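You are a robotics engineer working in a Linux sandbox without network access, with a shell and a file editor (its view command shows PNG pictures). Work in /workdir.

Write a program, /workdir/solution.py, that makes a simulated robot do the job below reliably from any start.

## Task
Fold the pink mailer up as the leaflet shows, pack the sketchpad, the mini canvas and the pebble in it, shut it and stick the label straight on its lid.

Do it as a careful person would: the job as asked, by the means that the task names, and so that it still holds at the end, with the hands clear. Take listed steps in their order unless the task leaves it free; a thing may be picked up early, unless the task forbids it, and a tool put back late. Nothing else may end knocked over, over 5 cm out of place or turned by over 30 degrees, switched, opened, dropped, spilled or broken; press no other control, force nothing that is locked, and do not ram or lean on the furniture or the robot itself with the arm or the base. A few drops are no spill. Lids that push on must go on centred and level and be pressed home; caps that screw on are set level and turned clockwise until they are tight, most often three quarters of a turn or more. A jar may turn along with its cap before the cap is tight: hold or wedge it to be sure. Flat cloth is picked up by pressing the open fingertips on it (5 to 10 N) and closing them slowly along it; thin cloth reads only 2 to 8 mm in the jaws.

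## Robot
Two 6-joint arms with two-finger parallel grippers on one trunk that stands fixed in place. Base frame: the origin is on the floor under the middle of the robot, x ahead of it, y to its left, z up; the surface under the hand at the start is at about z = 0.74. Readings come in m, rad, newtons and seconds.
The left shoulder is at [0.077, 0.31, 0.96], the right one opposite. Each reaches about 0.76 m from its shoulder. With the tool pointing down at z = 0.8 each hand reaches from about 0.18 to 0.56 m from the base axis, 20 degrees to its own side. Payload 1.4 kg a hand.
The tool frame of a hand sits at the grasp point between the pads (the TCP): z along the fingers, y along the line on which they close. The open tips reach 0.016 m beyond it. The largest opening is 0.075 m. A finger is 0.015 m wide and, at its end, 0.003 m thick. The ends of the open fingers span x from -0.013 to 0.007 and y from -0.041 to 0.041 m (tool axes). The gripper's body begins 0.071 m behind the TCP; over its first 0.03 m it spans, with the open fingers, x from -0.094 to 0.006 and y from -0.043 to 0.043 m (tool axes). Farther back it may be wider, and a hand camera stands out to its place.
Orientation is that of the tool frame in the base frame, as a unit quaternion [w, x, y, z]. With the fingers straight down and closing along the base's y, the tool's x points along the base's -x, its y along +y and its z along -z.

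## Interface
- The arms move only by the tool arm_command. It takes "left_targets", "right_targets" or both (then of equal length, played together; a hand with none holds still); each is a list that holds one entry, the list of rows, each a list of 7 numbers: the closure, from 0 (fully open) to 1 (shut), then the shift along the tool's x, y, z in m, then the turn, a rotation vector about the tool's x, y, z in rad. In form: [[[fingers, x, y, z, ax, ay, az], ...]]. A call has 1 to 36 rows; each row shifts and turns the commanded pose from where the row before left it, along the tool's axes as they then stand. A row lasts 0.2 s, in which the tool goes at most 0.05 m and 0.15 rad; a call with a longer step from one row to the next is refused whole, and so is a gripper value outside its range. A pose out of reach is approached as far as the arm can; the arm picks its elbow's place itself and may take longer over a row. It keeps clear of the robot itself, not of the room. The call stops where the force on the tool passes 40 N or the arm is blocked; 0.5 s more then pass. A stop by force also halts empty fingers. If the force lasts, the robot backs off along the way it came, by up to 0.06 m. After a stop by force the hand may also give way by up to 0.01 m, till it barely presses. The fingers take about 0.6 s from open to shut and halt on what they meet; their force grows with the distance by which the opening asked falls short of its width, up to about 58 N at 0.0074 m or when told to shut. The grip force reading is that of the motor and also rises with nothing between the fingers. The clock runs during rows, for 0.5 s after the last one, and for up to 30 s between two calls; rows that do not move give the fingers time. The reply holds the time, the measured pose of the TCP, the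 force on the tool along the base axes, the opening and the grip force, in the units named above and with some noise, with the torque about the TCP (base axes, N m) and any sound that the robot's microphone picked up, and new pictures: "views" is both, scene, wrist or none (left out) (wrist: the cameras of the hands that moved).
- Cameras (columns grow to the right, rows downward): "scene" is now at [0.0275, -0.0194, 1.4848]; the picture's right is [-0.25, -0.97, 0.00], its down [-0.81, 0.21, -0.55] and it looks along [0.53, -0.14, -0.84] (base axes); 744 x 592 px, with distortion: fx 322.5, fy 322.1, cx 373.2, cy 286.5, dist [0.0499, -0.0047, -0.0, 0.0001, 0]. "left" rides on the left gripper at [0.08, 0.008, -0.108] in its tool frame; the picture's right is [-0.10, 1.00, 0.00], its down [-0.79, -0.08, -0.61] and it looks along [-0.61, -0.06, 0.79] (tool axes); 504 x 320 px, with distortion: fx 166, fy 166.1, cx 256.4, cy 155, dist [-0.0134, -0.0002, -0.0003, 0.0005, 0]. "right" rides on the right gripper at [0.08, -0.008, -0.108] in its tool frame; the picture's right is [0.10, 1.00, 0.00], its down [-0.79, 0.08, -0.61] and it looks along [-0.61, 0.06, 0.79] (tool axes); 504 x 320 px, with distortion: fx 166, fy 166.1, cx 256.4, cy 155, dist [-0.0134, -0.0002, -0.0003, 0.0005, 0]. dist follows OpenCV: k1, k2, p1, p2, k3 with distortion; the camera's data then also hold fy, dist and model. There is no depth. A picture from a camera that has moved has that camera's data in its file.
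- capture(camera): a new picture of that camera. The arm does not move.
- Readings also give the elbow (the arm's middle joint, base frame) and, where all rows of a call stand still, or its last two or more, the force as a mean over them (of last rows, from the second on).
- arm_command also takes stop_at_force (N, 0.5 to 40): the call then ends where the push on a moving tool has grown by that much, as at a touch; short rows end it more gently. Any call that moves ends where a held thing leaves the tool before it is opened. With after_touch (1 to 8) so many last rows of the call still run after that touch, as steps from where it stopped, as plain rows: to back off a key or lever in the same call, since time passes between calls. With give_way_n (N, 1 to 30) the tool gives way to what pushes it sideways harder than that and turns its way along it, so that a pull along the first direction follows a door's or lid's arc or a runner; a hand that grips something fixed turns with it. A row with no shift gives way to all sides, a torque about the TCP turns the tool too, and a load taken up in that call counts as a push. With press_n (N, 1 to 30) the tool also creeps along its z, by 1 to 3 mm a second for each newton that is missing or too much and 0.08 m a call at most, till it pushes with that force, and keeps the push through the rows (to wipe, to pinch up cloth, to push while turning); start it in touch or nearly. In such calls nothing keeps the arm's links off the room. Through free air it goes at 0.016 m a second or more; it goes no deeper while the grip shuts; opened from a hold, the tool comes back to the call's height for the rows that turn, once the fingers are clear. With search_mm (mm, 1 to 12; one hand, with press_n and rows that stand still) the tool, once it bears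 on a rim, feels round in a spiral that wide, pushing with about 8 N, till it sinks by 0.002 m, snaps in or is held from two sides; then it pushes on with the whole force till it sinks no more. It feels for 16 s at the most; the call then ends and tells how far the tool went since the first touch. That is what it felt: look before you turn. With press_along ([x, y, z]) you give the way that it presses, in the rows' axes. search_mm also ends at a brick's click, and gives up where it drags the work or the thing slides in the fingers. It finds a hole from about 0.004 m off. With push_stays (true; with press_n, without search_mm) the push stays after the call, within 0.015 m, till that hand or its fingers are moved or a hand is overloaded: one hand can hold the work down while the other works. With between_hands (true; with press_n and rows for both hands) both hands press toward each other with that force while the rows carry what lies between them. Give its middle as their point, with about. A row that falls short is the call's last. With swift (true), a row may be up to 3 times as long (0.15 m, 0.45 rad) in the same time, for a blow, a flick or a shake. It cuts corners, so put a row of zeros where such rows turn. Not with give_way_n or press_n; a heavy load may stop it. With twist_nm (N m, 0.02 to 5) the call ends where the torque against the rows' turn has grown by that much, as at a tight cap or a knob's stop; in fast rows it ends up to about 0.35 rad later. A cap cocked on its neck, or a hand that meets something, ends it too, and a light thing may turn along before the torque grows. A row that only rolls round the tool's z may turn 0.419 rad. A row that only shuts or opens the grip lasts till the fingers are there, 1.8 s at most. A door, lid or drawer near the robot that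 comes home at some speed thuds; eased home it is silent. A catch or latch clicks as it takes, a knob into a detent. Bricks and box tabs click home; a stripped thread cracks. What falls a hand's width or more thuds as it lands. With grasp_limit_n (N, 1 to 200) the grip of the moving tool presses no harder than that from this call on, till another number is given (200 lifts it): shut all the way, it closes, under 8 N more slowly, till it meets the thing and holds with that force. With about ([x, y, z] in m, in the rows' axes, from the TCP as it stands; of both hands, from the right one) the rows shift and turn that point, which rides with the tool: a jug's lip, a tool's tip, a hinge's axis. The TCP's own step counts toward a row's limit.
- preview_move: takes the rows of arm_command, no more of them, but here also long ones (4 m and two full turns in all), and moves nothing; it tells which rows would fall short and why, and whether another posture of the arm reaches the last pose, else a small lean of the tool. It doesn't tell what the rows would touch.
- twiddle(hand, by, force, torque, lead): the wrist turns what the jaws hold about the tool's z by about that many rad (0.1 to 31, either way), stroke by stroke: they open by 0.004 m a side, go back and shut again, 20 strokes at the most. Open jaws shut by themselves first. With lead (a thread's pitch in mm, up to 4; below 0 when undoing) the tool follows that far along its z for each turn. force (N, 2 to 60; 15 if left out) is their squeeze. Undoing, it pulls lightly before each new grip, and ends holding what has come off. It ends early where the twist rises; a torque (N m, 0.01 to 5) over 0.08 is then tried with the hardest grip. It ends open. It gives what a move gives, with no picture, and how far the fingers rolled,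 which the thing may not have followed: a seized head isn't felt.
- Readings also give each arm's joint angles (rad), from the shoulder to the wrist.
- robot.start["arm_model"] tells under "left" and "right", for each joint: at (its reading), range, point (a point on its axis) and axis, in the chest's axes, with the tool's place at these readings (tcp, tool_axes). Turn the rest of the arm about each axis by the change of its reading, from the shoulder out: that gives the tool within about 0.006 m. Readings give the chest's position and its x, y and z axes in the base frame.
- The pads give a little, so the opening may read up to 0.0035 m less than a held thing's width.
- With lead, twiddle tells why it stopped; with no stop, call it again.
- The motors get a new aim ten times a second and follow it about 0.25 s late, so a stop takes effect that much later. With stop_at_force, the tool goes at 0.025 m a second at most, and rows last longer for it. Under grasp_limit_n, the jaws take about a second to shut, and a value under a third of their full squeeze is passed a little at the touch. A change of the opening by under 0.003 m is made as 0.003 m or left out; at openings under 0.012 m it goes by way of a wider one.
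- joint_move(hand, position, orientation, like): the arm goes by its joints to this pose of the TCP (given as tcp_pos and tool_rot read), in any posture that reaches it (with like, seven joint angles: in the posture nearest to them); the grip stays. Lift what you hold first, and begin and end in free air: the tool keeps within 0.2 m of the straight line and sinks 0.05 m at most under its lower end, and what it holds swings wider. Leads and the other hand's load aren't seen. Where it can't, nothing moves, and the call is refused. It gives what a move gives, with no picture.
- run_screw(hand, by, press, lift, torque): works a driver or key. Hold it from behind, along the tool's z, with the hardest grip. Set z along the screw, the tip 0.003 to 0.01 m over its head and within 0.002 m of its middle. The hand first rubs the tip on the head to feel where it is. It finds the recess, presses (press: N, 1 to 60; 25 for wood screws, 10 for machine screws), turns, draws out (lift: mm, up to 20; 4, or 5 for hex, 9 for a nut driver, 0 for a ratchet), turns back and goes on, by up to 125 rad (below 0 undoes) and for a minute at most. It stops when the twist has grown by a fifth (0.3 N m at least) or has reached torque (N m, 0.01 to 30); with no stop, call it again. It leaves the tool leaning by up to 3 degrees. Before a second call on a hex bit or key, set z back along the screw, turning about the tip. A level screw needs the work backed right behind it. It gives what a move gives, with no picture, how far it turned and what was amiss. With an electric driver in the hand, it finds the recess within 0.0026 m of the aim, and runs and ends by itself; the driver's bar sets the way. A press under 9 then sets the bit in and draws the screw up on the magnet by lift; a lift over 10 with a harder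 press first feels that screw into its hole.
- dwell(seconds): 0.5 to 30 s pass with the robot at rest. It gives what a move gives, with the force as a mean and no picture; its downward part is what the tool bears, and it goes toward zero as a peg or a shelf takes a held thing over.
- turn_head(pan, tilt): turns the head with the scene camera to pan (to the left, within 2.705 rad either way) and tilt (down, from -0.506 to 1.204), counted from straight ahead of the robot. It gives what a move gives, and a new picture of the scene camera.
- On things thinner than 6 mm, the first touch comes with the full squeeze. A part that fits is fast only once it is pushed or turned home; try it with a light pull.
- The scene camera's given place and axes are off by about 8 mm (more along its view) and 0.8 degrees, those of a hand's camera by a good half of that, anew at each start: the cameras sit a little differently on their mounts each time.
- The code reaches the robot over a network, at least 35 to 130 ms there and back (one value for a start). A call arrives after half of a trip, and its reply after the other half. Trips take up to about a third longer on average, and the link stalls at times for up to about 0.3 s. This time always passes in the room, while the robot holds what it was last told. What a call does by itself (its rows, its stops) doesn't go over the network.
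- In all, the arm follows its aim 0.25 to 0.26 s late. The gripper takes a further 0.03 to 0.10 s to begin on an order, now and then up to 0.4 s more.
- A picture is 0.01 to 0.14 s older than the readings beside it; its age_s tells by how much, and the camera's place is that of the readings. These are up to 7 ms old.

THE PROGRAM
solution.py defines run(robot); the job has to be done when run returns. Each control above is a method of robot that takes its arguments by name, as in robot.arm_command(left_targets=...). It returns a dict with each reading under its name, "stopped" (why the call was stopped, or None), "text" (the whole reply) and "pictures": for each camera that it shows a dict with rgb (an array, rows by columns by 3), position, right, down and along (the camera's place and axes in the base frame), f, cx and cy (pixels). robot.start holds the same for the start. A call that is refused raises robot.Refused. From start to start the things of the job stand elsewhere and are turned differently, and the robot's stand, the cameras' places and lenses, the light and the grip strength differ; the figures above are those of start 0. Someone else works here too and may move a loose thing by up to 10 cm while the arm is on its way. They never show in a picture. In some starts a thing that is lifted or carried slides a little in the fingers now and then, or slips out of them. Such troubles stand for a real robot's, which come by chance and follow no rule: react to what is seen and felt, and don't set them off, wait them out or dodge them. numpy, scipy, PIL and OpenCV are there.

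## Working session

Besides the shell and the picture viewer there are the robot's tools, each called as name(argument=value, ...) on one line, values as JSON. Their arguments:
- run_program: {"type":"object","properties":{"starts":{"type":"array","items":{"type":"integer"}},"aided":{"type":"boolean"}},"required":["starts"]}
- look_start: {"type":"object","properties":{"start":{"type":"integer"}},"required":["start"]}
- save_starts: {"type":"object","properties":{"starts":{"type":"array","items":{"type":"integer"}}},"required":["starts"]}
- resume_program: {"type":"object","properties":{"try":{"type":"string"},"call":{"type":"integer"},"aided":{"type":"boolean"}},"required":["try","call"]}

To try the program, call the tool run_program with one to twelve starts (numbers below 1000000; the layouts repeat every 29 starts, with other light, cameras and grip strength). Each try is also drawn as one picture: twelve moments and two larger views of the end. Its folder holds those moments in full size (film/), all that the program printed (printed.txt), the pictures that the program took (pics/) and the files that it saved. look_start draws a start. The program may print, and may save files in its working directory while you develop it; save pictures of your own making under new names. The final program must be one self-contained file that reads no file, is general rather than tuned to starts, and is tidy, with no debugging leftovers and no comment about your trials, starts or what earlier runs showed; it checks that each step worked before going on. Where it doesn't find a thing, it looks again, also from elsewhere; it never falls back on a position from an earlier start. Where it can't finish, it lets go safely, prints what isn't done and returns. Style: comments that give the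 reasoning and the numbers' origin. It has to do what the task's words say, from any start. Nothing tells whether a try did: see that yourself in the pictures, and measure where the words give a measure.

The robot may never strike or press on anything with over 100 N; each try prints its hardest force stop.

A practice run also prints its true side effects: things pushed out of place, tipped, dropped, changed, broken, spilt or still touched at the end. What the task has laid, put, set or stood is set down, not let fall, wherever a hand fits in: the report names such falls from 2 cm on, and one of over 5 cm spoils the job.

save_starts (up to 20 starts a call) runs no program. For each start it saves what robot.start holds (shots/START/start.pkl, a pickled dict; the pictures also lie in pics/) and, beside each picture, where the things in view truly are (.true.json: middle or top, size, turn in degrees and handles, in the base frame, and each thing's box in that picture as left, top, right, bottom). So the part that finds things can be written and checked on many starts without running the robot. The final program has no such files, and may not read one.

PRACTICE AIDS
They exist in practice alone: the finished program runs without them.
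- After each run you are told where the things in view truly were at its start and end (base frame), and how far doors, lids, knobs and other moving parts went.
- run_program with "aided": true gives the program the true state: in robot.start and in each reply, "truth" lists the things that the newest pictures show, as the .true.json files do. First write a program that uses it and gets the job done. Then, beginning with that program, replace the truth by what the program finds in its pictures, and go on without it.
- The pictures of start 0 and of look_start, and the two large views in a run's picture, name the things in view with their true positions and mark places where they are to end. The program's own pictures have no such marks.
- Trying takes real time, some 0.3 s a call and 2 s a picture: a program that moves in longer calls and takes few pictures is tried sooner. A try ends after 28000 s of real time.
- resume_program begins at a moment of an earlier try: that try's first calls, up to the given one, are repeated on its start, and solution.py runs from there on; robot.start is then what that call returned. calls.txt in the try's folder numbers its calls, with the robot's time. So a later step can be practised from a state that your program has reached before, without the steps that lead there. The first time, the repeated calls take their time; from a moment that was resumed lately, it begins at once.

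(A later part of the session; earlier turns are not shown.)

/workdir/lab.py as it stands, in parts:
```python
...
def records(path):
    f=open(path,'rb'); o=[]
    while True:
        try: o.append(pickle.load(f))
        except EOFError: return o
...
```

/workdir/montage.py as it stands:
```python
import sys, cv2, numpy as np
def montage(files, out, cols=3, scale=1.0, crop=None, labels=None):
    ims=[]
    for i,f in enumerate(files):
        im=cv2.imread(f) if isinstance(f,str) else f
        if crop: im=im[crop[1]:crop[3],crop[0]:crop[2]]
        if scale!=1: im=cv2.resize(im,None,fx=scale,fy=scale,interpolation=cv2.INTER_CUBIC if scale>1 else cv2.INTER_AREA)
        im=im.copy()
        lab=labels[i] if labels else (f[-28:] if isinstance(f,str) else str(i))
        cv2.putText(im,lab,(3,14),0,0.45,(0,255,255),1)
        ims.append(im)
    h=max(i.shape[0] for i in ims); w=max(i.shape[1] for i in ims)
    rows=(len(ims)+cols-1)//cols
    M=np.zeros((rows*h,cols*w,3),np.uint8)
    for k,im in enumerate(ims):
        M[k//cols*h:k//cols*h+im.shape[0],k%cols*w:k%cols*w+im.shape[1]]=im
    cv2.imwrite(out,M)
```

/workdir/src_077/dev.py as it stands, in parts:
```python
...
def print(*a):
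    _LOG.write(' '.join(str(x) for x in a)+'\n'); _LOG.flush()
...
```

resume_program(try="074_start5", call=327, aided=true)

```text
start 5: the program ran to its end; ended at 867 s after 60 calls; force stops 0; side effects: none; picture: runs/078_start5/film.png
truly, at the start (base frame, m): pink mailer middle [0.395, -0.132, 0.741], turned -70.0 degrees; sketchpad middle [0.414, 0.235, 0.754], turned -14.0 degrees; pink mailer inside top [0.399, -0.13, 0.743], turned -70.0 degrees; mini canvas middle [0.503, 0.257, 0.754], turned -98.0 degrees; pebble middle [0.486, 0.179, 0.755], turned 78.0 degrees; label middle [0.622, 0.191, 0.821], turned -102.0 degrees; pink mailer left front ear middle [0.272, -0.053, 0.741], turned to -0.0 degrees (shut 90.0, open 0.0); pink mailer left outer wall middle [0.352, -0.014, 0.741], turned to -0.0 degrees (shut 90.0, open 0.0); pink mailer left wall top middle [0.341, 0.018, 0.741], turned to 0.0 degrees (shut 90.0, open 0.0); pink mailer left inner wall middle [0.329, 0.051, 0.741], turned to 0.0 degrees (shut 90.0, open 0.0); pink mailer front wall middle [0.311, -0.163, 0.741], turned to 0.0 degrees (shut 90.0, open 0.0); pink mailer left back ear middle [0.439, 0.008, 0.741], turned to 0.0 degrees (shut 90.0, open 0.0); small grey board middle [0.553, 0.205, 0.743], turned -102.0 degrees; pink mailer back wall middle [0.481, -0.101, 0.741], turned to -0.0 degrees (shut 90.0, open 0.0); pink mailer right front ear middle [0.352, -0.271, 0.741], turned to -0.0 degrees (shut 90.0, open 0.0); pink mailer left lid wing middle [0.528, 0.029, 0.741], turned to 0.0 degrees (shut 90.0, open 0.0)
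truly, at the end (base frame, m): label middle [0.408, -0.102, 0.804], turned -132.0 degrees; folded white t-shirt middle [0.437, -0.67, 0.771], turned -89.0 degrees; folded teal t-shirt middle [0.447, -0.666, 0.75], turned -91.0 degrees; pink mailer right wall top middle [0.362, -0.159, 0.805], turned to 83.3 degrees (shut 90.0, open 0.0); pink mailer right outer wall middle [0.36, -0.161, 0.773], turned to 89.6 degrees (shut 90.0, open 0.0); pink mailer right lid wing middle [0.368, -0.153, 0.779], turned to 90.3 degrees (shut 90.0, open 0.0)
truly, parts that move: pink mailer left front ear turns from 90 (shut) to 0 (open) degrees: -0 at the start, -0 to 89.8 on the way, 89.5 at the end; pink mailer left outer wall turns from 90 (shut) to 0 (open) degrees: -0 at the start, -0 to 90.2 on the way, 89.6 at the end; pink mailer left wall top turns from 90 (shut) to 0 (open) degrees: 0 at the start, 0 to 81.6 on the way, 81.6 at the end; pink mailer left inner wall turns from 90 (shut) to 0 (open) degrees: 0 at the start, 0 to 98.9 on the way, 97.7 at the end; pink mailer front wall turns from 90 (shut) to 0 (open) degrees: 0 at the start, 0 to 89.7 on the way, 89.4 at the end; pink mailer left back ear turns from 90 (shut) to 0 (open) degrees: 0 at the start, 0 to 0 on the way, 0 at the end; pink mailer back wall turns from 90 (shut) to 0 (open) degrees: -0 at the start, -0 to 91.2 on the way, 90.8 at the end; pink mailer right front ear turns from 90 (shut) to 0 (open) degrees: -0 at the start, -0 to 89.5 on the way, 89.5 at the end
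```

```bash
cd /workdir && awk '/> break_lid/{p=1} p' runs/078_start5/log.txt | cut -c1-170 | head -90
```

```text
> break_lid R 0 32 
 .336 l [-306 -513 233] e [-1 0 3] [-0 0 -0] F [0 1 -0] g34.7/0 
 .337 r [1 52 252] e [1 -1 -3] [-0 -0 -0] F [1 -0 -0] g51.9/0 
look338 r  92/5 dm[2 1 -0] d[0 1 -0] h[0 -0 0]0.0 lid=-1(-1) tuck=45(42) Lt=90(82) Li=90(98) Lw=93(88) Rw=90(90)
 .339 r [2 40 165] e [2 -2 5] [-1 0 -0] F [1 -1 5] g35.9/1 
entry Li=98 Lt=82 Lw=88 Ri=96 Rt=83 lid=10 tuck=95 dm[-2 -1 0] 
 .341 r [2 -9 144] e [2 -12 0] [-3 0 1] F [0 -2 3] g35.5/1 
broken Lt=82 Lw=88 Ri=96 Rt=83 lid=39 tuck=87 dm[-2 -1 0] 
 .343 r [1 39 176] e [1 1 -0] [0 -0 -0] F [0 -1 -0] g62.8/0 
 .344 r [1 37 224] e [1 -0 -3] [0 -0 -0] F [1 0 -0] g62.8/0 
look345 r  136/0 dm[1 0 -0] d[-2 -1 -0] h[-0 0 -0]0.1 lid=16(17) tuck=57(55) Lt=90(82) Li=90(98)
> shut_lid R 0 25 
 .346 r [2 -2 241] e [2 -1 -3] [-0 -0 0] F [-2 1 1] g67.9/0 
look347 r  129/4 dm[2 1 -0] d[2 1 0] h[-0 0 -0]0.0 lid=17(17) tuck=55(55) Lt=90(82) Lw=93(88) Rw=90(90)
 .348 r [0 1 135] e [0 -0 3] [-0 0 0] F [1 -2 4] g51.5/2 
look349 r  136/13 dm[3 -1 0] d[8 -9 0] h[-0 0 -0]0.2 lid=34(34) tuck=95(94) Lt=90(82)
 .350 r [-1 -19 124] e [-1 -9 2] [-2 1 0] F [1 -2 2] g39.0/1 
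look351 r  153/20 dm[3 -0 0] d[0 1 -0] h[0 0 0]0.1 lid=45(44) tuck=109(110) Lt=90(82)
 .352 r [-0 -29 108] e [-0 -5 -2] [-1 0 0] F [1 -1 3] g35.1/3 
look353 r  91/25 dm[3 -0 -1] d[1 -1 -1] h[-0 -0 -0]0.0 lid=56(56) tuck=114(114) Lt=90(82)
 .355 r [-1 -37 86] e [-1 -1 -0] [-0 0 0] F [1 -1 3] g37.1/3 
in Lt=82 Lw=89 Ri=96 Rt=83 lid=70 tuck=104 dm[2 -3 -0] 
 .357 r [1 -24 184] e [1 3 -2] [-0 -0 -0] F [0 -0 0] g60.5/0 
look358 r  78/13 dm[3 -1 -0] d[5 -4 -1] h[0 -0 -0]0.0 lid=90(91) tuck=90(88) Lt=90(82)
== laying the label | call 358 t 796 real 91 [424 -91 -133]
> lay_somehow 0 -1 
 .359 r [423 135 236] e [-0 3 6] [1 0 -0] F [1 1 1] g60.5/0 
 .361 l [-305 -106 139] e [1 -1 -2] [-0 -0 -0] F [-0 0 1] g29.6/0 
find 363 label 0.98 [613 187 824] -101 err[-9 -4]1
 .364 l [-295 -109 85] e [2 -1 -2] [-0 -0 0] F [-0 -0 1] g29.6/0 
 .365 l [-318 -77 89] e [-0 -0 2] [0 0 -0] F [-0 -0 -0] g29.6/0 
at label Li=98 Lt=82 dm[-3 1 0] 
 .367 l [-317 -77 87] e [0 0 0] [0 -0 0] F [-0 0 1] g0.0/42 
 .368 l [-277 -139 155] e [1 -2 0] [0 0 -0] F [0 0 -1] g0.0/44 
> lay L 0 -1 0 35 
 .369 l [21 -32 129] e [1 -2 -2] [-0 -0 0] F [0 0 1] g0.0/43 
 .370 r [57 -1 172] e [2 -1 -3] [-0 -1 -0] F [-0 0 0] g0.0/41 
find 371 label 0.66 [409 -99 846] -135 err[0 0]0
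look371 r  137/8 dm[2 2 -0] d[-1 2 0] h[0 -0 0]0.2 Lt=90(82)
label flat [17 6 129] -1.7 seen [17 -2 105] -1.6 tilt 41 true [15 -3 102] -2.0 41
 .372 l [25 -39 126] e [1 -3 -4] [-1 0 -0] F [-0 1 -1] g0.0/44 
find 373 label 0.66 [402 -93 843] -133 err[1 1]-0
look373 r  147/7 dm[2 2 0] d[0 0 0] h[0 -0 0]0.1 Lt=90(82)
label flat [18 -2 127] -0.5 seen [18 -11 102] -0.6 tilt 41 true [17 -12 100] 0.0 41
 .374 l [26 -36 129] e [0 -2 -1] [-0 0 0] F [-0 0 -1] g0.0/44 
 .375 l [26 -34 77] e [-1 -0 4] [1 -0 0] F [0 -1 3] g0.0/42 
 .376 r [29 12 67] e [2 -0 2] [0 -0 0] F [0 0 10] g0.0/42 
 .377 l [26 -36 73] e [-1 -2 -1] [0 0 0] F [0 0 1] g12.1/0 
 .378 l [30 -105 126] e [1 -1 1] [0 0 -0] F [-0 0 -0] g12.1/0 
 .379 r [25 12 117] e [-2 -0 1] [-0 0 0] F [1 0 -1] g0.0/42 
== pressing the label on | call 379 t 839 real 150 [423 -88 -133]
> smooth R 
 .380 l [-291 -534 231] e [1 1 1] [0 0 0] F [-0 0 -0] g12.1/0 
 .381 r [20 -0 125] e [-0 -0 -1] [-0 -0 0] F [0 1 -0] g24.2/0 
 .382 r [4 1 70] e [4 1 -5] [0 -1 -0] F [-1 -0 -0] g24.2/0 
 .383 r [43 0 73] e [3 0 -3] [-0 -1 0] F [0 0 0] g63.6/0 
 .384 r [41 1 175] e [1 1 -1] [0 -0 0] F [0 1 -1] g74.5/0 
look385 r  159/5 dm[3 -0 0] d[3 -4 0] h[0 0 0]0.0 lid=88(92) Lt=90(82)
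find 386 label 0.57 [410 -102 806] -132 err[2 -0]0
the label is 5 mm from its place and turned by 1 degrees
== None | call 386 t 862 real 174 [426 -92 -133]
 .387 r [424 128 231] e [-1 1 1] [-0 0 0] F [-1 0 -1] g74.5/0 
done
```

View /workdir/runs/078_start5/film.png

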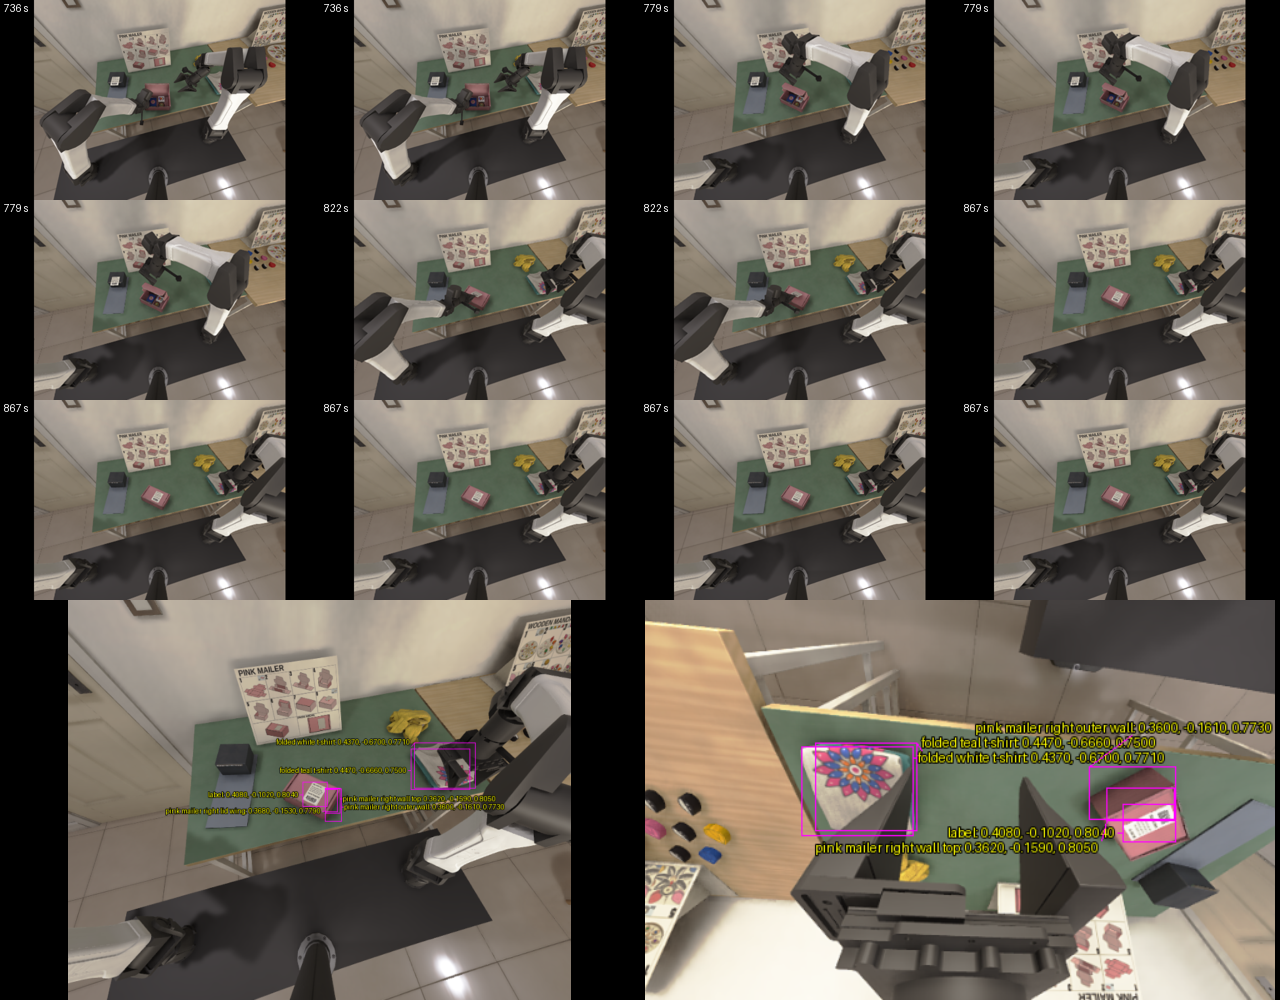

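```bash
cd /workdir && python3 -c "
from lab import *
r='runs/078_start5'
R=records(r+'/rec.pkl')
for n,_,_,d in R[-8:]:
    for t in d.get('truth') or []:
        if t['name'] in('label','pink mailer','pink mailer lid','pink mailer tuck flap'): print(n,{k:v for k,v in t.items() if k!='box'})
fs=sorted(glob.glob(r+'/pics/*_right.png')); montage([fs[-1],r+'/look385.jpg'],'m1.png',cols=2)
"
```

```text
380 {'name': 'pink mailer', 'centre': [0.423, -0.092, 0.741], 'size': [0.186, 0.118, 0.003], 'yaw': -133.0, 'tilt': 0, 'foot_top_z': [0.74, 0.743]}
380 {'name': 'label', 'centre': [0.408, -0.102, 0.804], 'size': [0.06, 0.085, 0.0], 'yaw': -132.0, 'tilt': 2, 'foot_top_z': [0.803, 0.806]}
380 {'name': 'pink mailer lid', 'centre': [0.423, -0.093, 0.802], 'moves': 'turns', 'axis': [-0.68, -0.74, 0.0], 'pivot': [0.466, -0.131, 0.804], 'now': 91.4, 'shut_open': [90.0, 0.0]}
380 {'name': 'pink mailer tuck flap', 'centre': [0.382, -0.054, 0.772], 'handles': [[0.382, -0.054, 0.752]], 'moves': 'turns', 'axis': [-0.68, -0.74, 0.0], 'pivot': [0.381, -0.054, 0.8], 'now': 88.2, 'shut_open': [90.0, 0.0]}
381 {'name': 'pink mailer', 'centre': [0.423, -0.092, 0.741], 'size': [0.186, 0.118, 0.003], 'yaw': -133.0, 'tilt': 0, 'foot_top_z': [0.74, 0.743]}
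381 {'name': 'label', 'centre': [0.408, -0.102, 0.804], 'size': [0.06, 0.085, 0.0], 'yaw': -132.0, 'tilt': 2, 'foot_top_z': [0.803, 0.806]}
381 {'name': 'pink mailer lid', 'centre': [0.423, -0.093, 0.802], 'moves': 'turns', 'axis': [-0.68, -0.74, 0.0], 'pivot': [0.466, -0.131, 0.804], 'now': 91.4, 'shut_open': [90.0, 0.0]}
381 {'name': 'pink mailer tuck flap', 'centre': [0.382, -0.054, 0.772], 'handles': [[0.382, -0.054, 0.752]], 'moves': 'turns', 'axis': [-0.68, -0.74, 0.0], 'pivot': [0.381, -0.054, 0.8], 'now': 88.2, 'shut_open': [90.0, 0.0]}
382 {'name': 'pink mailer', 'centre': [0.423, -0.092, 0.741], 'size': [0.186, 0.118, 0.003], 'yaw': -133.0, 'tilt': 0, 'foot_top_z': [0.74, 0.743]}
382 {'name': 'label', 'centre': [0.408, -0.102, 0.804], 'size': [0.06, 0.085, 0.0], 'yaw': -132.0, 'tilt': 2, 'foot_top_z': [0.803, 0.806]}
382 {'name': 'pink mailer lid', 'centre': [0.423, -0.093, 0.802], 'moves': 'turns', 'axis': [-0.68, -0.74, 0.0], 'pivot': [0.466, -0.131, 0.804], 'now': 91.4, 'shut_open': [90.0, 0.0]}
382 {'name': 'pink mailer tuck flap', 'centre': [0.382, -0.054, 0.772], 'handles': [[0.382, -0.054, 0.752]], 'moves': 'turns', 'axis': [-0.68, -0.74, 0.0], 'pivot': [0.381, -0.054, 0.8], 'now': 88.2, 'shut_open': [90.0, 0.0]}
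383 {'name': 'pink mailer', 'centre': [0.423, -0.092, 0.741], 'size': [0.186, 0.118, 0.003], 'yaw': -133.0, 'tilt': 0, 'foot_top_z': [0.74, 0.743]}
383 {'name': 'label', 'centre': [0.408, -0.102, 0.804], 'size': [0.06, 0.085, 0.0], 'yaw': -132.0, 'tilt': 2, 'foot_top_z': [0.803, 0.806]}
383 {'name': 'pink mailer lid', 'centre': [0.423, -0.093, 0.802], 'moves': 'turns', 'axis': [-0.68, -0.74, 0.0], 'pivot': [0.466, -0.131, 0.804], 'now': 91.5, 'shut_open': [90.0, 0.0]}
383 {'name': 'pink mailer tuck flap', 'centre': [0.382, -0.054, 0.772], 'handles': [[0.382, -0.054, 0.752]], 'moves': 'turns', 'axis': [-0.68, -0.74, 0.0], 'pivot': [0.381, -0.054, 0.8], 'now': 88.1, 'shut_open': [90.0, 0.0]}
384 {'name': 'pink mailer', 'centre': [0.423, -0.092, 0.741], 'size': [0.186, 0.118, 0.003], 'yaw': -133.0, 'tilt': 0, 'foot_top_z': [0.74, 0.743]}
384 {'name': 'label', 'centre': [0.408, -0.102, 0.804], 'size': [0.06, 0.085, 0.0], 'yaw': -132.0, 'tilt': 2, 'foot_top_z': [0.803, 0.806]}
384 {'name': 'pink mailer lid', 'centre': [0.423, -0.093, 0.802], 'moves': 'turns', 'axis': [-0.68, -0.74, 0.0], 'pivot': [0.466, -0.131, 0.804], 'now': 91.5, 'shut_open': [90.0, 0.0]}
384 {'name': 'pink mailer tuck flap', 'centre': [0.382, -0.054, 0.772], 'handles': [[0.382, -0.054, 0.752]], 'moves': 'turns', 'axis': [-0.68, -0.74, 0.0], 'pivot': [0.381, -0.054, 0.8], 'now': 88.1, 'shut_open': [90.0, 0.0]}
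385 {'name': 'pink mailer', 'centre': [0.423, -0.092, 0.741], 'size': [0.186, 0.118, 0.003], 'yaw': -133.0, 'tilt': 0, 'foot_top_z': [0.74, 0.743]}
385 {'name': 'label', 'centre': [0.408, -0.102, 0.804], 'size': [0.06, 0.085, 0.0], 'yaw': -132.0, 'tilt': 2, 'foot_top_z': [0.803, 0.806]}
385 {'name': 'pink mailer lid', 'centre': [0.423, -0.093, 0.802], 'moves': 'turns', 'axis': [-0.68, -0.74, 0.0], 'pivot': [0.466, -0.131, 0.804], 'now': 91.5, 'shut_open': [90.0, 0.0]}
385 {'name': 'pink mailer tuck flap', 'centre': [0.382, -0.054, 0.772], 'handles': [[0.382, -0.054, 0.752]], 'moves': 'turns', 'axis': [-0.68, -0.74, 0.0], 'pivot': [0.381, -0.054, 0.8], 'now': 88.1, 'shut_open': [90.0, 0.0]}
386 {'name': 'pink mailer', 'centre': [0.423, -0.092, 0.741], 'size': [0.186, 0.118, 0.003], 'yaw': -133.0, 'tilt': 0, 'foot_top_z': [0.74, 0.743]}
386 {'name': 'label', 'centre': [0.408, -0.102, 0.804], 'size': [0.06, 0.085, 0.0], 'yaw': -132.0, 'tilt': 2, 'foot_top_z': [0.803, 0.806]}
386 {'name': 'pink mailer lid', 'centre': [0.423, -0.093, 0.802], 'moves': 'turns', 'axis': [-0.68, -0.74, 0.0], 'pivot': [0.466, -0.131, 0.804], 'now': 91.5, 'shut_open': [90.0, 0.0]}
386 {'name': 'pink mailer tuck flap', 'centre': [0.382, -0.054, 0.772], 'handles': [[0.382, -0.054, 0.752]], 'moves': 'turns', 'axis': [-0.68, -0.74, 0.0], 'pivot': [0.381, -0.054, 0.8], 'now': 88.1, 'shut_open': [90.0, 0.0]}
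387 {'name': 'pink mailer', 'centre': [0.423, -0.092, 0.741], 'size': [0.186, 0.118, 0.003], 'yaw': -133.0, 'tilt': 0, 'foot_top_z': [0.74, 0.743]}
387 {'name': 'label', 'centre': [0.408, -0.102, 0.804], 'size': [0.06, 0.085, 0.0], 'yaw': -132.0, 'tilt': 2, 'foot_top_z': [0.803, 0.806]}
```

```bash
cd /workdir && cat src/fold.py
```

```text
# ------------------------------------------------------------------------------------------- creasing the flat blank
#
# Every crease springs back, so each flap is first bent well past the angle at which it is needed. Flat card offers
# nothing to grip: a hand stands astride the crease, one fingertip pressing the panel beside it and the other on the
# table beyond the flap, closes till it holds the flap by its edge, and rolls over the first fingertip.

EAR_LENGTH, INNER_LENGTH = .0557, .062


def astride(G, s, X, Y, pitch):
    """Makes waypoints for a hand astride the crease at (s X, Y): the inner fingertip u beyond it, the hand leaning inwards.

    The push acts at the inner fingertip, or with share 0 between the two.
    """
    def W(u, lean, gap, up=0, force=0, share=1, **pace):
        # A leaning finger touches with a corner, which lifts the middle of its end.
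        Z = CARD + .003 * sin(max(lean, 0)) + .008 * abs(sin(pitch)) * cos(lean) + up
        w = way(G.box.frame, [s * (X + u), Y, Z], FRONT, (-s * lean, pitch), (-s, 0, 0), gap, push=downward(force), **pace)
        across = np.array([0, (share - 1) * w.at[1], 0])
        w.tip, w.at = w.tip @ pose(p=across), w.at + across
        return w

    G.need(G.desk.margin(apply(G.box.frame, [s * (X + .07), Y, 0])), .008, .025, "the table's edge")
    return W


def unhand(G, arm, W, lean):
    G.move(arm, W(-.004, lean - 5, OPEN, force=10), W(-.004, 15, OPEN, force=4), W(-.009, 0, OPEN, .008))


def first_stroke(G, arm, W, size, lean):
    """Lifts a flat flap. The jaws close by position, since friction at the pressed tips would stall a light grip."""
    u = (size - OPEN) / 2 - .001
    G.move(arm, W(u, -4, OPEN, .015), W(u, -4, OPEN, speed=.04), W(u, -4, OPEN, force=16, share=0),
           W(-.004, -4, size + .004, force=18, share=.4, grip=size - .001, speed=.03, wait=2), squeeze=HARD)
    G.move(arm, W(-.003, -3, size + .002, force=20, grip=0, wait=2), squeeze=10)
    held = size if G.rehearsing else arm.opening
    G.move(arm, W(-.003, 8, held, force=20, grip=0, turn=.25), W(-.003, lean, held - .004, force=15, grip=0, turn=.5))
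    unhand(G, arm, W, lean)


def lift_flap(G, arm, s, pitch):
    """Bends an inner side wall up a little, so that a finger can get under the side flap later."""
    # Between ears that stand, the gripper's body only fits if the fingers are near the front.
    W = astride(G, s, .1631, -.035 * (max(G.box.angle[ear(t, s)] for t in WALL) > 30), pitch)
    G.jump(arm, W(-.007, 0, OPEN, .075, wait=1))
    look(G, arm, loose={('inner', s): 3})
    G.box.expect({('inner', s): 6}, {('inner', s): 18})
    first_stroke(G, arm, W, INNER_LENGTH, 47)
    G.move(arm, W(-.009, 0, OPEN, .075, wait=1))
    check(G, arm, .006)


def raise_ear(G, arm, s, t, pitch):
    """Strokes an ear up till it slides between the pads, and then presses it down on its wall.

    Only that leaves it upright. An ear that leans out would come down on the side flap and press its set out.
    """
    name, W = ear(t, s), astride(G, s, .09, t * .085, pitch)

    def over(angle, force, share):
        # The inner fingertip stays on the wall beyond the ear's end, while the outer one pushes the ear 40 mm up.
        u, Z = polar(.04, angle) + polar(.002, angle - 90) + (.059, -CARD / 2)
        return W(-.059, math.degrees(math.atan2(Z, u)), math.hypot(u, Z), force=force, share=share, speed=.08, turn=.45)

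    G.jump(arm, W(-.009, 0, OPEN, .075, wait=1))
    look(G, arm, loose={name: 5})
    start = G.box.angle[name]
    G.box.expect({name: 8}, {name: 88}, {name: 70}, {name: 45}, {name: 25})
    if start < 10:
        first_stroke(G, arm, W, EAR_LENGTH, 58)
    elif start < 62:
        G.move(arm, W(-.009, 0, OPEN, .012))
    for stroke in range(0 if start >= 62 else 1 if G.rehearsing else 4):
        G.move(arm, W(-.009, 0, OPEN, speed=.04), W(-.009, 0, OPEN, force=20),
               W(-.009, 0, .008 if stroke else .056, force=20, grip=0, speed=.03, wait=3), squeeze=9)
        held = .045 if G.rehearsing else arm.opening
        G.move(arm, W(-.009, 0, held, force=20, grip=0), W(-.006 if held > .02 else -.01, 58, max(CARD, held - .006), force=16, grip=0, turn=.55))
        by_its_faces = arm.opening < .01
        unhand(G, arm, W, 58)
        if by_its_faces:
            break
    G.move(arm, W(-.045, 0, OPEN, .012), W(-.059, 8, OPEN, .008), W(-.059, 8, OPEN, speed=.04), W(-.059, 14, OPEN, force=12),
           *[over(angle, 14 + 5 * u, .5 * u) for u, angle in zip(np.linspace(0, 1, 6), np.linspace(92, 170, 6))], squeeze=HARD)
    G.say('flat', arm)  #dev
    G.move(arm, over(150, 12, .2), over(120, 10, 0), W(-.059, 22, OPEN, force=6), W(-.059, 12, OPEN), W(-.048, 0, OPEN, .02),
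           W(-.045, 0, OPEN, .075, wait=1))
    check(G, arm, .008)


def flat_jobs(box):
    """What is left to do on the flat blank: (step, its arguments after the arm), the side flaps first."""
    if max(box.angle['front'], box.angle['back']) > 12:
        return []
    flaps = [(lift_flap, (s,)) for s in (1, -1) if box.angle['inner', s] < 11 and not hooked(box, s)]
    return flaps + [(raise_ear, (s, t)) for s in (1, -1) for t in (1, -1) if box.angle[ear(t, s)] < 79]


def flat_job(G, step, where):
    G.do(step, [(arm, *where, pitch) for arm in G.arms[::-1] for pitch in PITCHES])


def crease_blank(G):
    """Does one of these jobs: where the blank lies, if there is room for it, or else after moving the blank."""
    jobs = flat_jobs(G.box)
    for job in jobs:
        if G.ease_of(flat_job, *job, floor=.6):
            return flat_job(G, *job)
    if max(G.box.angle[ear(t, s)] for t in WALL for s in WALL) > 55:
        return arrange(G, (.41, -.22, -90), lambda G: flat_job(G, *jobs[0]))
    G.do(flat_job, [job for job in jobs if job[0] is raise_ear])


# ------------------------------------------------------------------------------------------------------ the side flaps

def creased(box, s):
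    return box.angle['top', s] + box.angle['inner', s] > 42


def hooked(box, s):
    return box.angle['outer', s] > 32 or creased(box, s)


def on_outer(outer, r=.0632, off=0):
    """The point r up an outer wall that is raised by so many degrees, and off it outwards, in the terms of at_side."""
    return [0, CARD / 2] + r * np.array([-cos(outer), sin(outer)]) - off * np.array([sin(outer), cos(outer)])


def hold_base(G, arm, X, Y, lean):
    def W(up, **pace):
        return way(G.box.frame, [X, Y, .004 + up], FRONT, lean, gap=0, **pace)

    G.jump(arm, W(.09))
    G.move(arm, W(.015 + .09 * sin(G.box.angle['base'])), W(0, speed=.04), W(0, push=downward(16)))
    G.box.bend({'base': 0})
    arm.let_go = lambda: G.move(arm, W(.005), W(.09))


def hook_flap(G, arm, s, pitch):
    """Gets a finger under the side flap's lifted edge and swings the flap up past upright; it then rests at 44 degrees."""
    def W(u, Z, lean, **pace):
        return way(G.box.frame, [s * (.0931 + u), 0, Z + .008 * abs(sin(pitch))], FRONT, (s * lean, pitch), (s, 0, 0), .035, **pace)

    G.jump(arm, W(.15, .075, 40, wait=1))
    look(G, arm, loose={('inner', s): 4, ('outer', s): 3})
    G.box.expect({('outer', s): 7, ('inner', s): 4}, {('outer', s): 43}, {('outer', s): 22})
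    arc = [W(*polar(.108, a) + (0, CARD / 2), 40 - a / 8, push=(-2 * s * sin(a), 0, 2 * cos(a)), speed=.1) for a in range(12, 109, 12)]
    G.move(arm, W(.15, .015, 40), W(.145, .008, 40, speed=.05), W(.11, .008, 40, speed=.06), *arc,
           W(.02, .115, 25, speed=.1), W(.06, .13, 30), W(.11, .14, 35, wait=1))
    check(G, arm)


def crease_top(G, arm, s, pitch, lean):
    """Breaks the crease at the top of an outer wall. It is the stiffer of the two there and would stay straight in the roll.

    The jaws slide down over the inner wall and grip right up to that crease, so that a turn of the hand bends it alone.
    """
    W = at_side(G.box, s, -.03, pitch)

    def V(outer, slope, gap, out=0, force=0, **pace):
        middle, across = on_outer(outer) + out * np.array([-cos(slope), sin(slope)]), polar(gap / 2, 90 - slope)
        return W(middle + across, middle - across, force, share=.5, **pace)

    outer = G.box.angle['outer', s]
    G.jump(arm, V(outer, outer + 12, .045, .09, wait=1))
    look(G, arm, loose={('outer', s): 4, ('inner', s): 4})
    outer = G.box.angle['outer', s]
    G.box.expect({('outer', s): 8, ('top', s): 6, ('inner', s): 6}, {('outer', s): 20, ('top', s): 48, ('inner', s): 16},
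                 {('outer', s): 10, ('top', s): 5, ('inner', s): 30})
    G.move(arm, V(outer, outer + 10, .045, .04), V(outer, outer + 8, .036, .012, speed=.08, wait=1))
    G.move(arm, G.trimmed(arm, V(outer, outer + 6, .036, -.001, speed=.04)))
    G.clasp(arm, 0, 30)
    G.move(arm, *[V(outer + u * (12 - outer), outer + 6 + u * (84 + lean - outer), CARD, -.001 * (1 - u), 5 * u, grip=0, turn=.5)
                  for u in (.25, .5, .75, 1)])
    G.say('bend', arm)  #dev
    G.move(arm, V(24, 108, CARD, force=3, grip=0), V(24, 92, CARD, grip=0, turn=.5), V(24, 92, .035), V(24, 80, .04, .1, wait=1),
           squeeze=HARD)
    check(G, arm, .008)


def hook_left(G):
    G.do(hold_base, [(G.right, X, 0, (lean, pitch)) for X, lean in ((.04, 15), (.065, 30)) for pitch in PITCHES[:4]])
    G.do(hook_flap, [(G.left, -1, pitch) for pitch in PITCHES])
    G.release(G.right)


def crease_side(G, s, arms):
    G.do(crease_top, [(arm, s, pitch, lean) for arm in arms for lean in (32, 26) for pitch in (-8, -15, -22, -30)])


# ------------------------------------------------------------------------------------------- the front and back walls

def raise_wall(G, arm, s, t, first, last, keep):
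    """Bends a wall up by its ear in strokes, in each of which the hand's pitch goes from first to last.

    With keep, the hand stays on the ear with the wall upright; else the wall is left resting at about 35 degrees.
    """
    box, name, W = G.box, WALL[t], functools.partial(on_ear, G.box, s, t)
    loose = {name: 6, ear(t, s): 6}

    def V(angle, *height_and_jaws, **pace):
        return W(angle, first - t * (angle - start), *height_and_jaws, **pace)

    G.jump(arm, W(box.angle[name], -5, .06, True, wait=1))
    look(G, arm, loose=loose)
    G.move(arm, W(box.angle[name], first / 2, .035, True))
    for stroke in range(5):
        start = box.angle[name]
        bend = min(98, start + abs(last - first))
        # The card lags the hand by some 4 degrees, and the lid's weight takes 4 from where the back wall rests.
        rest = max(start, rest_after(bend - 4) - 4 * (t > 0))
        box.expect(loose, {name: rest})
        G.move(arm, V(start, 0, True, speed=.08), V(start, wait=1))
        confirm_grip(G, arm, 'the ear')
        final = keep and bend > 88
        if final:
            # The other hand has kept the blank from rocking between the strokes, and has to be gone before this one.
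            G.release(G.other(arm))
            G.park(G.other(arm))
        G.move(arm, *[V(a, push=downward(6), turn=.5) for a in np.linspace(start, bend, 5)[1:]])
        G.say('stroke', arm)  #dev
        if final:
            G.need(bend, 85, 96, 'the strokes are too short')
            box.bend({name: bend - 6})
            arm.let_go = lambda: G.move(arm, V(bend - 4), V(bend - 4, 0, True), V(bend - 4, .05, True), W(90, -25, .1, True))
            return
        G.move(arm, *[V(a, push=downward(3)) for a in np.linspace(bend, rest + 2, 3)[1:]], V(rest), V(rest, 0, True))
        box.bend({name: rest})
        if not keep and (rest > 33 or stroke == 3):
            G.need(rest, 22, 33, 'the strokes are too short')
            G.move(arm, V(rest, .03, True), W(rest, -5, .06, True, wait=1))
            return check(G, arm, .006)
        sight(G, arm, loose=loose)
    raise Trouble('the back wall does not come upright')


def hold_ear(G, arm, s, pitch):
    """Takes the upright back wall over by its other ear."""
    def W(wall, *height_and_jaws, **pace):
        return on_ear(G.box, s, 1, wall, pitch + 90 - wall, *height_and_jaws, **pace)

    G.jump(arm, W(90, .07, True, wait=1))
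    # An ear that leans out may have pressed the side flap down.
    look(G, arm, loose={'front': 3, 'back': 4, ear(1, s): 5, ('outer', s): 5, 'lid': 3}, guesses=[{}, {('outer', s): 5}])
    wall = G.box.angle['back']
    G.move(arm, W(wall, .03, True), W(wall, 0, True, speed=.08), W(wall, wait=1))
    confirm_grip(G, arm, 'the ear')
    G.move(arm, W(93, push=downward(10)))
    G.box.bend({'back': 89})
    arm.let_go = lambda: G.move(arm, W(91), W(91, 0, True), W(91, .09, True))


def capture(G, arm, s, tilt):
    """Holds both walls upright with one hand, its fingertips on the top edges of the two ears of one side.

    One fingertip presses on the front ear's edge towards the wall's crease, so that it doesn't slip, and drags the front
    wall up; then the other one lands on the back ear.
    """
    box = G.box

    def edge(t, wall):
        out = .024 * cos(box.angle[ear(t, s)]) * np.interp(wall, (70, 92), (1, .4))
        return np.r_[s * (.0905 + out), on_wall(t, wall, .024, .061)]

    def W(a, b, wall=92, **pace):
        # The hand leans away from the other one at first, but not at the end, where its wrist would ride up on the lid.
        return pair(box.frame, a, b, (s, 0, 0), (s * np.interp(wall, (45, 80), (12, tilt)), 0), **pace)

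    def V(wall, off=0, force=0, up=0, **pace):
        # The fingertip is 21 degrees ahead of the wall, as seen from the crease.
        radial, onward = np.r_[0, polar(1, 159 - wall)], np.r_[0, polar(1, 69 - wall)]
        p = edge(-1, wall) + off * radial + up * UP
        return W(p, p + np.r_[0, polar(gap, 6)], wall, push=.08 * max(0, wall - start) * onward - force * radial, **pace)

    gap, start = length(edge(1, 92) - edge(-1, 92)), box.angle['front']
    G.jump(arm, V(start, .012, up=.03, wait=1))
    look(G, arm, loose={'front': 4, 'back': 3, ear(-1, s): 4, ear(1, s): 4})
    start = box.angle['front']
    G.move(arm, V(start, .012), V(start, speed=.04), V(start, force=4, speed=.03), V(start + 15, force=7, speed=.05),
           *[V(wall, force=8, speed=.06) for wall in np.linspace(start + 15, 92, 4)[1:]])
    G.say('one', arm)  #dev
    # A finger that has missed the edge sinks by as much as it was to push, or is held back by the wall.
    if not G.rehearsing and (arm.lag[2] < -.006 or length(arm.lag) > .014) and not FAKE:
        raise Trouble('the finger has slipped off the front ear')
    a, b = edge(-1, 92), edge(1, 92)
    G.move(arm, W(a, b, share=.2, push=(0, 2, -14), turn=.3), W(a, b, share=.5, push=downward(20), grip=gap - .005))
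    box.bend({'front': 90, 'back': 90})
    box.expect({})
    arm.let_go = lambda: withdraw(G, arm, OPEN, .08)


def roll_side(G, arm, s, pitch, lean):
    """Raises an outer wall, rolls the inner one over the ears, and pushes it down till its tabs click into the base."""
    box, W = G.box, at_side(G.box, s, -.015, pitch)
    flap = ('outer', s), ('top', s), ('inner', s)

    def inner_tip(p, gap, lean, *push, **pace):
        return W(p, p - polar(gap, lean), *push, **pace)

    def outer_tip(q, gap, lean, *push, **pace):
        return W(q + polar(gap, lean), q, *push, **pace)

    def under(outer, off=0, force=0, **pace):
        # While the wall is flatter than the fingers, their side lifts its upper edge; later their tips push on its face.
        tilt = np.interp(outer, (30, 100), (lean, 25))
        normal, reach = min(tilt, 90 - outer), np.interp(outer, (40, 80), (.024, .014))
        inwards, Z = on_outer(outer) + polar(reach, normal - 90) - polar(np.interp(outer, (40, 60), (.008, .004)) + off, normal)
        return inner_tip((inwards, max(Z, .006)), .001, tilt, force, outer - 90, grip=0, **pace)

    def across(Z, gap, force=0, lean=0, inwards=.0034, **pace):
        return outer_tip((inwards, Z) - polar(gap / 2, lean), gap, lean, force, share=.5, **pace)

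    def on_ridge(Z, force=0, **pace):
        return across(Z, .003, force, 0 if s in box.locked else 6, .0075, **pace)

    def level():
        return .016 if G.rehearsing else apply(arm.tcp, TIP)[2] - TABLE

    def hear_click():
        if 'click' in G.heard and s not in box.locked:
            box.locked = (*box.locked, s)
            box.bend({**dict.fromkeys((*flap, ear(-1, s), ear(1, s)), 90), 'front': 88, 'back': 88})
            box.expect({'front': 3, 'back': 3})
            G.release(G.other(arm))
            G.park(G.other(arm))

    G.heard = ''
    G.jump(arm, inner_tip((-.08, .085), .04, lean - 6, wait=1))
    look(G, arm, .004, {'front': 4, 'back': 4, flap[0]: 6, flap[1]: 4, flap[2]: 6}, box.guesses)
    if min(box.angle['front'], box.angle['back']) < 76:
        raise Trouble('the walls have fallen back')
    box.expect(dict.fromkeys(flap, 8), *[dict(zip(flap, angles)) for angles in ((49, 55, 58), (49, 56, 34), (90, 73, 106), (45, 50, 15))])
    start = box.angle[flap[0]]
    if start < 38:
        # The shut fingers lift the outer wall from below and bend it past upright, so that it comes to rest half up.
        G.move(arm, inner_tip((-.078, .045), .001, lean), under(start, .014, speed=.08), under(start, .004, speed=.04),
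               *[under(outer, force=3, speed=.08) for outer in np.linspace(start, 102, 6)[1:]],
               under(70), under(45, .002), inner_tip((-.06, .05), .001, lean))
    if rolled(box.angle, s):
        G.move(arm, across(.095, .034, lean=10), across(.05, .034), across(.018, .034, speed=.08, wait=1))
    else:
        # One finger pushes the outer wall up and the other one the inner wall over; the hand turns upright and goes down.
        G.move(arm, inner_tip((-.043, .075), .044, lean - 2, wait=1), *[
            outer_tip(on_outer(outer, r, off), gap, tilt, *push, speed=.08) for outer, r, off, gap, tilt, *push in (
                (50, .056, .006, .044, lean - 2, 2, 20), (70, .052, .002, .044, 38, 4, 10), (90, .05, .0015, .038, 35, 5, 20),
                (90, .044, .002, .036, 14, 4, 60), (90, .03, .002, .036, 0, 5, 90))],
               outer_tip((-.002, .018), .034, 0, 5, speed=.06, wait=2))
    # The tabs rub over the base on their way to the slots. They only get there if the jaws shut low down and don't push.
    Z = level()
    G.move(arm, outer_tip((-.002, Z), .034, 0), across(Z - .002, SIDE_WALL, grip=0, wait=3), squeeze=HARD)
    G.say('shut', arm)  #dev
    upright = G.rehearsing or arm.opening < .0115 or FAKE
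    for squeeze in (10, 6):
        if upright and 'click' not in G.heard:
            # Jaws that are eased slide down, and their friction takes the inner wall along.
            Z = level()
            G.move(arm, across(Z, SIDE_WALL, grip=0), across(Z - .005, SIDE_WALL, 20, grip=0, wait=2), squeeze=squeeze)
    Z = level()
    G.move(arm, across(Z, SIDE_WALL, grip=0), across(Z, .022, wait=1))
    hear_click()
    G.move(arm, across(.045, .022), across(.083, .022, lean=10), squeeze=HARD)
    if upright:
        # The tabs catch with the wall's top still 7 degrees short of level, and 20 N on it take them the rest of the way.
        G.move(arm, on_ridge(.078, wait=1))
        G.move(arm, G.trimmed(arm, on_ridge(.069, speed=.04)), on_ridge(.067, 20, wait=2), on_ridge(.07), on_ridge(.09))
        G.heard += 'click' * (G.rehearsing or FAKE)
        hear_click()
    G.move(arm, outer_tip((-.025, .115), .04, 10, share=.5, wait=1))
    if sight(G, arm, .006, box.loose, box.guesses):
        box.expect({})


def raise_front(G):
    G.do(raise_wall, [(G.right, 1, -1, first, last, False) for first, last in ((-35, 25), (-30, 25), (-25, 25), (-20, 25), (-25, 18))])


def roll_left(G):
    G.do(roll_side, [(G.left, -1, pitch, lean) for lean in (44, 36) for pitch in (-25, -19, -31)])


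def lock_left(G):
    """The walls only stay up once a side is locked, so the right hand keeps them up while the left one rolls its side."""
    left, right = G.arms
    G.do(hold_base, [(left, -.015, -.025, (-12, pitch)) for pitch in (-27, -33)])
    G.do(raise_wall, [(right, 1, 1, first, last, True) for first, last in ((25, -42), (25, -34), (18, -42), (32, -28))])
    G.do(hold_ear, [(left, -1, pitch) for pitch in (-33, -38, -43, -27)])
    G.do(capture, [(right, 1, tilt) for tilt in (3, 6)])
    for _ in range(3):
        roll_left(G)
        if G.box.locked:
            return
    raise Trouble('the left side has not clicked')


def lock_right(G):
    if not hooked(G.box, 1):
        G.do(hook_flap, [(G.right, 1, pitch) for pitch in (-16, -8, -24, 0)])
    if hooked(G.box, 1) and not creased(G.box, 1):
        crease_side(G, 1, [G.right])
    if creased(G.box, 1):
        G.do(roll_side, [(G.right, 1, pitch, lean) for lean in (44, 36) for pitch in (-22, -30, -15)])
```

```bash
cd /workdir && awk '/== locking the left/{p=1} p' runs/074_start13/log.txt | cut -c1-170 | head -75
```

```text
== locking the left side | call 145 t 342 real 433 [466 -228 -124]
> bring_there (0.38 -0.21 -130) ease 0.15 the table's edge 
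> drag R 1 1 -8 (0.38 -0.21 -130) ease 0.44 the table's edge 
 .146 r [93 89 98] e [0 1 2] [-0 -0 0] F [1 -2 0] g50.2/0 
look147 r  222/22 dm[-1 0 -0] d[-0 -1 0] h[-0 0 -0]0.1 back=-2(-0) Rbe=88(89)
 .148 r [90 95 37] e [-0 -1 1] [-1 -0 0] F [0 0 0] g2.1/57 
 .149 r [91 95 37] e [0 -1 0] [-0 -0 0] F [-2 2 2] g2.1/57 
 .150 r [132 5 38] e [0 -0 1] [-0 -0 -0] F [-0 1 0] g2.1/57 
 .151 r [93 91 99] e [0 3 4] [0 0 0] F [-0 -1 -0] g50.0/0 
look152 r  222/24 dm[-0 1 1] d[2 -1 0] h[0 -0 0]0.0 back=-1(0) Rbe=88(89)
> hold_base L -0.015 -0.025 (-12 -27) 
 .153 r [312 62 232] e [0 0 2] [0 -0 -0] F [0 0 -2] g50.0/0 
 .154 l [-14 -25 96] e [1 -0 2] [-0 -0 -0] F [-0 -0 1] g0.0/44 
 .155 l [-15 -26 6] e [0 -1 2] [-0 0 0] F [0 0 14] g0.0/44 
> raise_wall R 1 1 25 -42 1 ease 0.38 the strokes are too short 
 .156 r [94 89 96] e [2 -1 -0] [-0 -0 -0] F [1 0 0] g50.0/0 
look157 r  212/29 dm[-1 1 1] d[-0 -0 -0] h[0 0 -0]0.0 back=-1(0) Rbe=88(89)
 .158 r [93 104 73] e [1 1 2] [0 0 -0] F [1 -2 1] g50.0/0 
 .159 r [90 97 38] e [-0 1 2] [0 -0 0] F [1 -0 0] g2.1/57 
 .160 r [91 42 51] e [1 1 2] [-0 -0 0] F [-2 3 0] g2.1/57 
stroke back=66 dm[1 -1 -1] 
 .162 r [92 78 50] e [-0 -0 1] [0 -0 -0] F [-0 1 0] g45.8/0 
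look163 r  137/46 dm[-1 -0 1] d[0 -1 -0] h[-0 0 0]0.0 back=23(25) Rbe=88(90)
 .164 r [91 78 52] e [1 0 3] [-0 -0 -0] F [0 -1 -0] g2.1/57 
 .165 l [-15 -22 95] e [-0 3 1] [0 0 -0] F [-0 2 -1] g0.0/43 
 .166 l [-435 -575 230] e [1 -3 -0] [-0 -0 -0] F [-1 0 -1] g0.0/44 
 .167 r [90 21 39] e [-0 -1 2] [0 -0 1] F [-1 -1 9] g2.1/57 
stroke back=91 dm[3 0 -2] 
> hold_ear L -1 -38 ease 0.88 out of reach 
 .169 l [-93 -21 93] e [-0 -1 0] [-0 -0 -0] F [-1 -2 -0] g32.5/0 
look170 l  201/49 dm[2 -0 1] d[4 -1 -1] h[2 -0 1]0.4 front=40 back=89 lid=3 Lbe=86(89) Lo=24(24)
 .171 l [-86 24 41] e [4 1 3] [0 -1 -1] F [-1 -2 1] g2.1/57 
 .172 l [-84 21 37] e [6 -1 1] [0 -1 -1] F [2 4 10] g2.1/57 
> capture R 1 3 ease 0.16 the mailer 
 .173 r [90 -19 130] e [-2 0 2] [0 1 -0] F [-1 0 -0] g32.5/0 
 .174 r [92 -97 101] e [1 -1 2] [-0 -0 0] F [-0 -1 1] g66.1/0 
look175 r  212/28 dm[0 1 -0] d[-2 2 -0] h[1 -1 -0]0.5 front=38 back=89(92) Rfe=89(89) Rbe=86
 .176 r [91 -34 63] e [0 -2 1] [-1 0 -0] F [1 -1 8] g66.1/0 
one Li=10 Lt=55 Rfe=94 dm[-0 -1 0] 
 .178 r [91 -4 61] e [0 -4 -1] [-1 0 0] F [0 1 18] g61.0/0 
> roll_side L -1 -31 36 ease 0.16 the other arm 
 .179 l [-93 -33 108] e [-0 2 1] [0 -0 -0] F [0 1 -1] g31.9/0 
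 .180 l [-175 -15 85] e [-2 -0 0] [0 0 0] F [0 -2 1] g39.9/0 
look181 l  176/59 dm[-2 -1 -0] d[-2 -2 -0] h[-1 -0 -1]0.4 front=94(92) back=84(92) Lo=23(23) Lt=48(54) Li=16(10)
 .182 l [-155 -15 50] e [-2 0 0] [0 0 0] F [0 -1 0] g0.0/42 
 .183 l [-59 -17 66] e [2 -2 48] [0 -1 -1] F [-2 -10 22] g34.8/0 
 .184 l [-87 -14 72] e [3 1 8] [1 -0 -0] F [-1 0 1] g0.0/44 
shut Li=22 Lo=69 Lt=82 Rfe=94 dm[2 -0 0] 
 .186 l [-92 -20 65] e [-2 -5 -2] [-1 0 -0] F [-1 -0 12] g0.0/44 
 .187 l [-90 -20 65] e [-1 -5 5] [-1 0 0] F [-0 -1 16] g0.0/44 
 .188 l [-92 -10 78] e [-2 5 13] [1 0 0] F [-0 -0 1] g22.0/0 
 .189 l [-90 -13 80] e [-1 2 -3] [-0 0 0] F [0 -0 -0] g22.0/0 
 .190 l [-88 -13 87] e [-1 2 -3] [0 0 0] F [-1 -0 -0] g4.0/0 
 .191 l [-100 -15 116] e [-2 0 -3] [-0 -0 0] F [-0 -0 -2] g39.7/0 
look192 l  195/83 dm[1 -0 0] d[3 -0 0] h[0 -0 1]0.1 Lo=45(45) Lt=53(56) Li=18(16)
> roll_side L -1 -31 44 ease 0.05 the other arm 
 .193 l [-174 -16 85] e [-1 -1 0] [0 0 0] F [0 1 1] g39.7/0 
look194 l  145/51 dm[-1 -2 -0] d[-1 -2 -0] h[-0 0 -0]0.1 front=93(92) back=84(92) Lo=45(45) Lt=53(56) Li=17(16)
 .195 l [-62 -20 13] e [-1 -5 -5] [-1 0 0] F [0 0 4] g33.1/0 
 .196 l [-87 -17 15] e [0 0 0] [0 0 0] F [-0 -0 1] g8.4/56 stops so far: 1, the hardest at 40 N stopped in row 4 (right hand): the force on the tool passed its limit at 4
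locking the left side: stopped in row 4 (right hand): the force on the tool passed its limit at 40 N (the readings are from after the stop); the commanded pose is now the
== looking round | call 196 t 474 real 640 [386 -216 -131]
 .197 l [-84 -44 51] e [4 -2 -6] [-1 -0 -0] F [1 2 -1] g28.5/0 stops so far: 1, the hardest at 40 N
 .198 r [94 -3 142] e [-1 1 -2] [1 0 -0] F [0 0 -1] g75.0/0 stops so far: 1, the hardest at 40 N
 .199 l [-428 -581 230] e [2 -0 0] [0 -0 0] F [-0 -0 -0] g28.3/0 stops so far: 1, the hardest at 40 N
 .201 r [308 64 225] e [-1 1 -5] [0 1 0] F [-0 1 -0] g75.0/0 stops so far: 1, the hardest at 40 N
look203 s  302/25 dm[-18 11 -0] d[-8 -8 3] h[-1 0 0]0.1 base=49 front=52(54) back=48 Lfe=89 Lbe=85 Lo=47 Lt=56 Li=34 Lw=-2 Rfe=85(87) Rbe=86(90) Ro=1(1) Rt=1(-0) Ri=19(20
> overview R 0.282 -0.203 -20 
 .204 r [128 25 191] e [1 -1 1] [-0 0 0] F [-0 -0 1] g75.0/0 stops so far: 1, the hardest at 40 N
look205 r  256/44 dm[-17 11 -0] d[0 1 -0] h[1 -1 0]0.3 Li=34(54)
look206 r  267/41 dm[-18 12 -1] d[-1 0 -0] h[-0 -0 0]0.0 base=49 front=55(54) back=48(49) Lfe=89(86) Lbe=85 Lo=49 Lt=60 Li=38(54) Lw=-1 Rfe=85(87) Rbe=88(90) Ro=1(1) Rt=1
== locking the left side | call 206 t 498 real 675 [332 -82 -125]
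> bring_there (0.38 -0.12 -139) ease 0.36 the table's edge 
> drag R 1 1 -8 (0.38 -0.0823 -132) ease 0.42 the table's edge 
 .207 r [94 85 95] e [2 -2 -1] [-0 -0 0] F [0 1 1] g50.0/0 stops so far: 1, the hardest at 40 N
```

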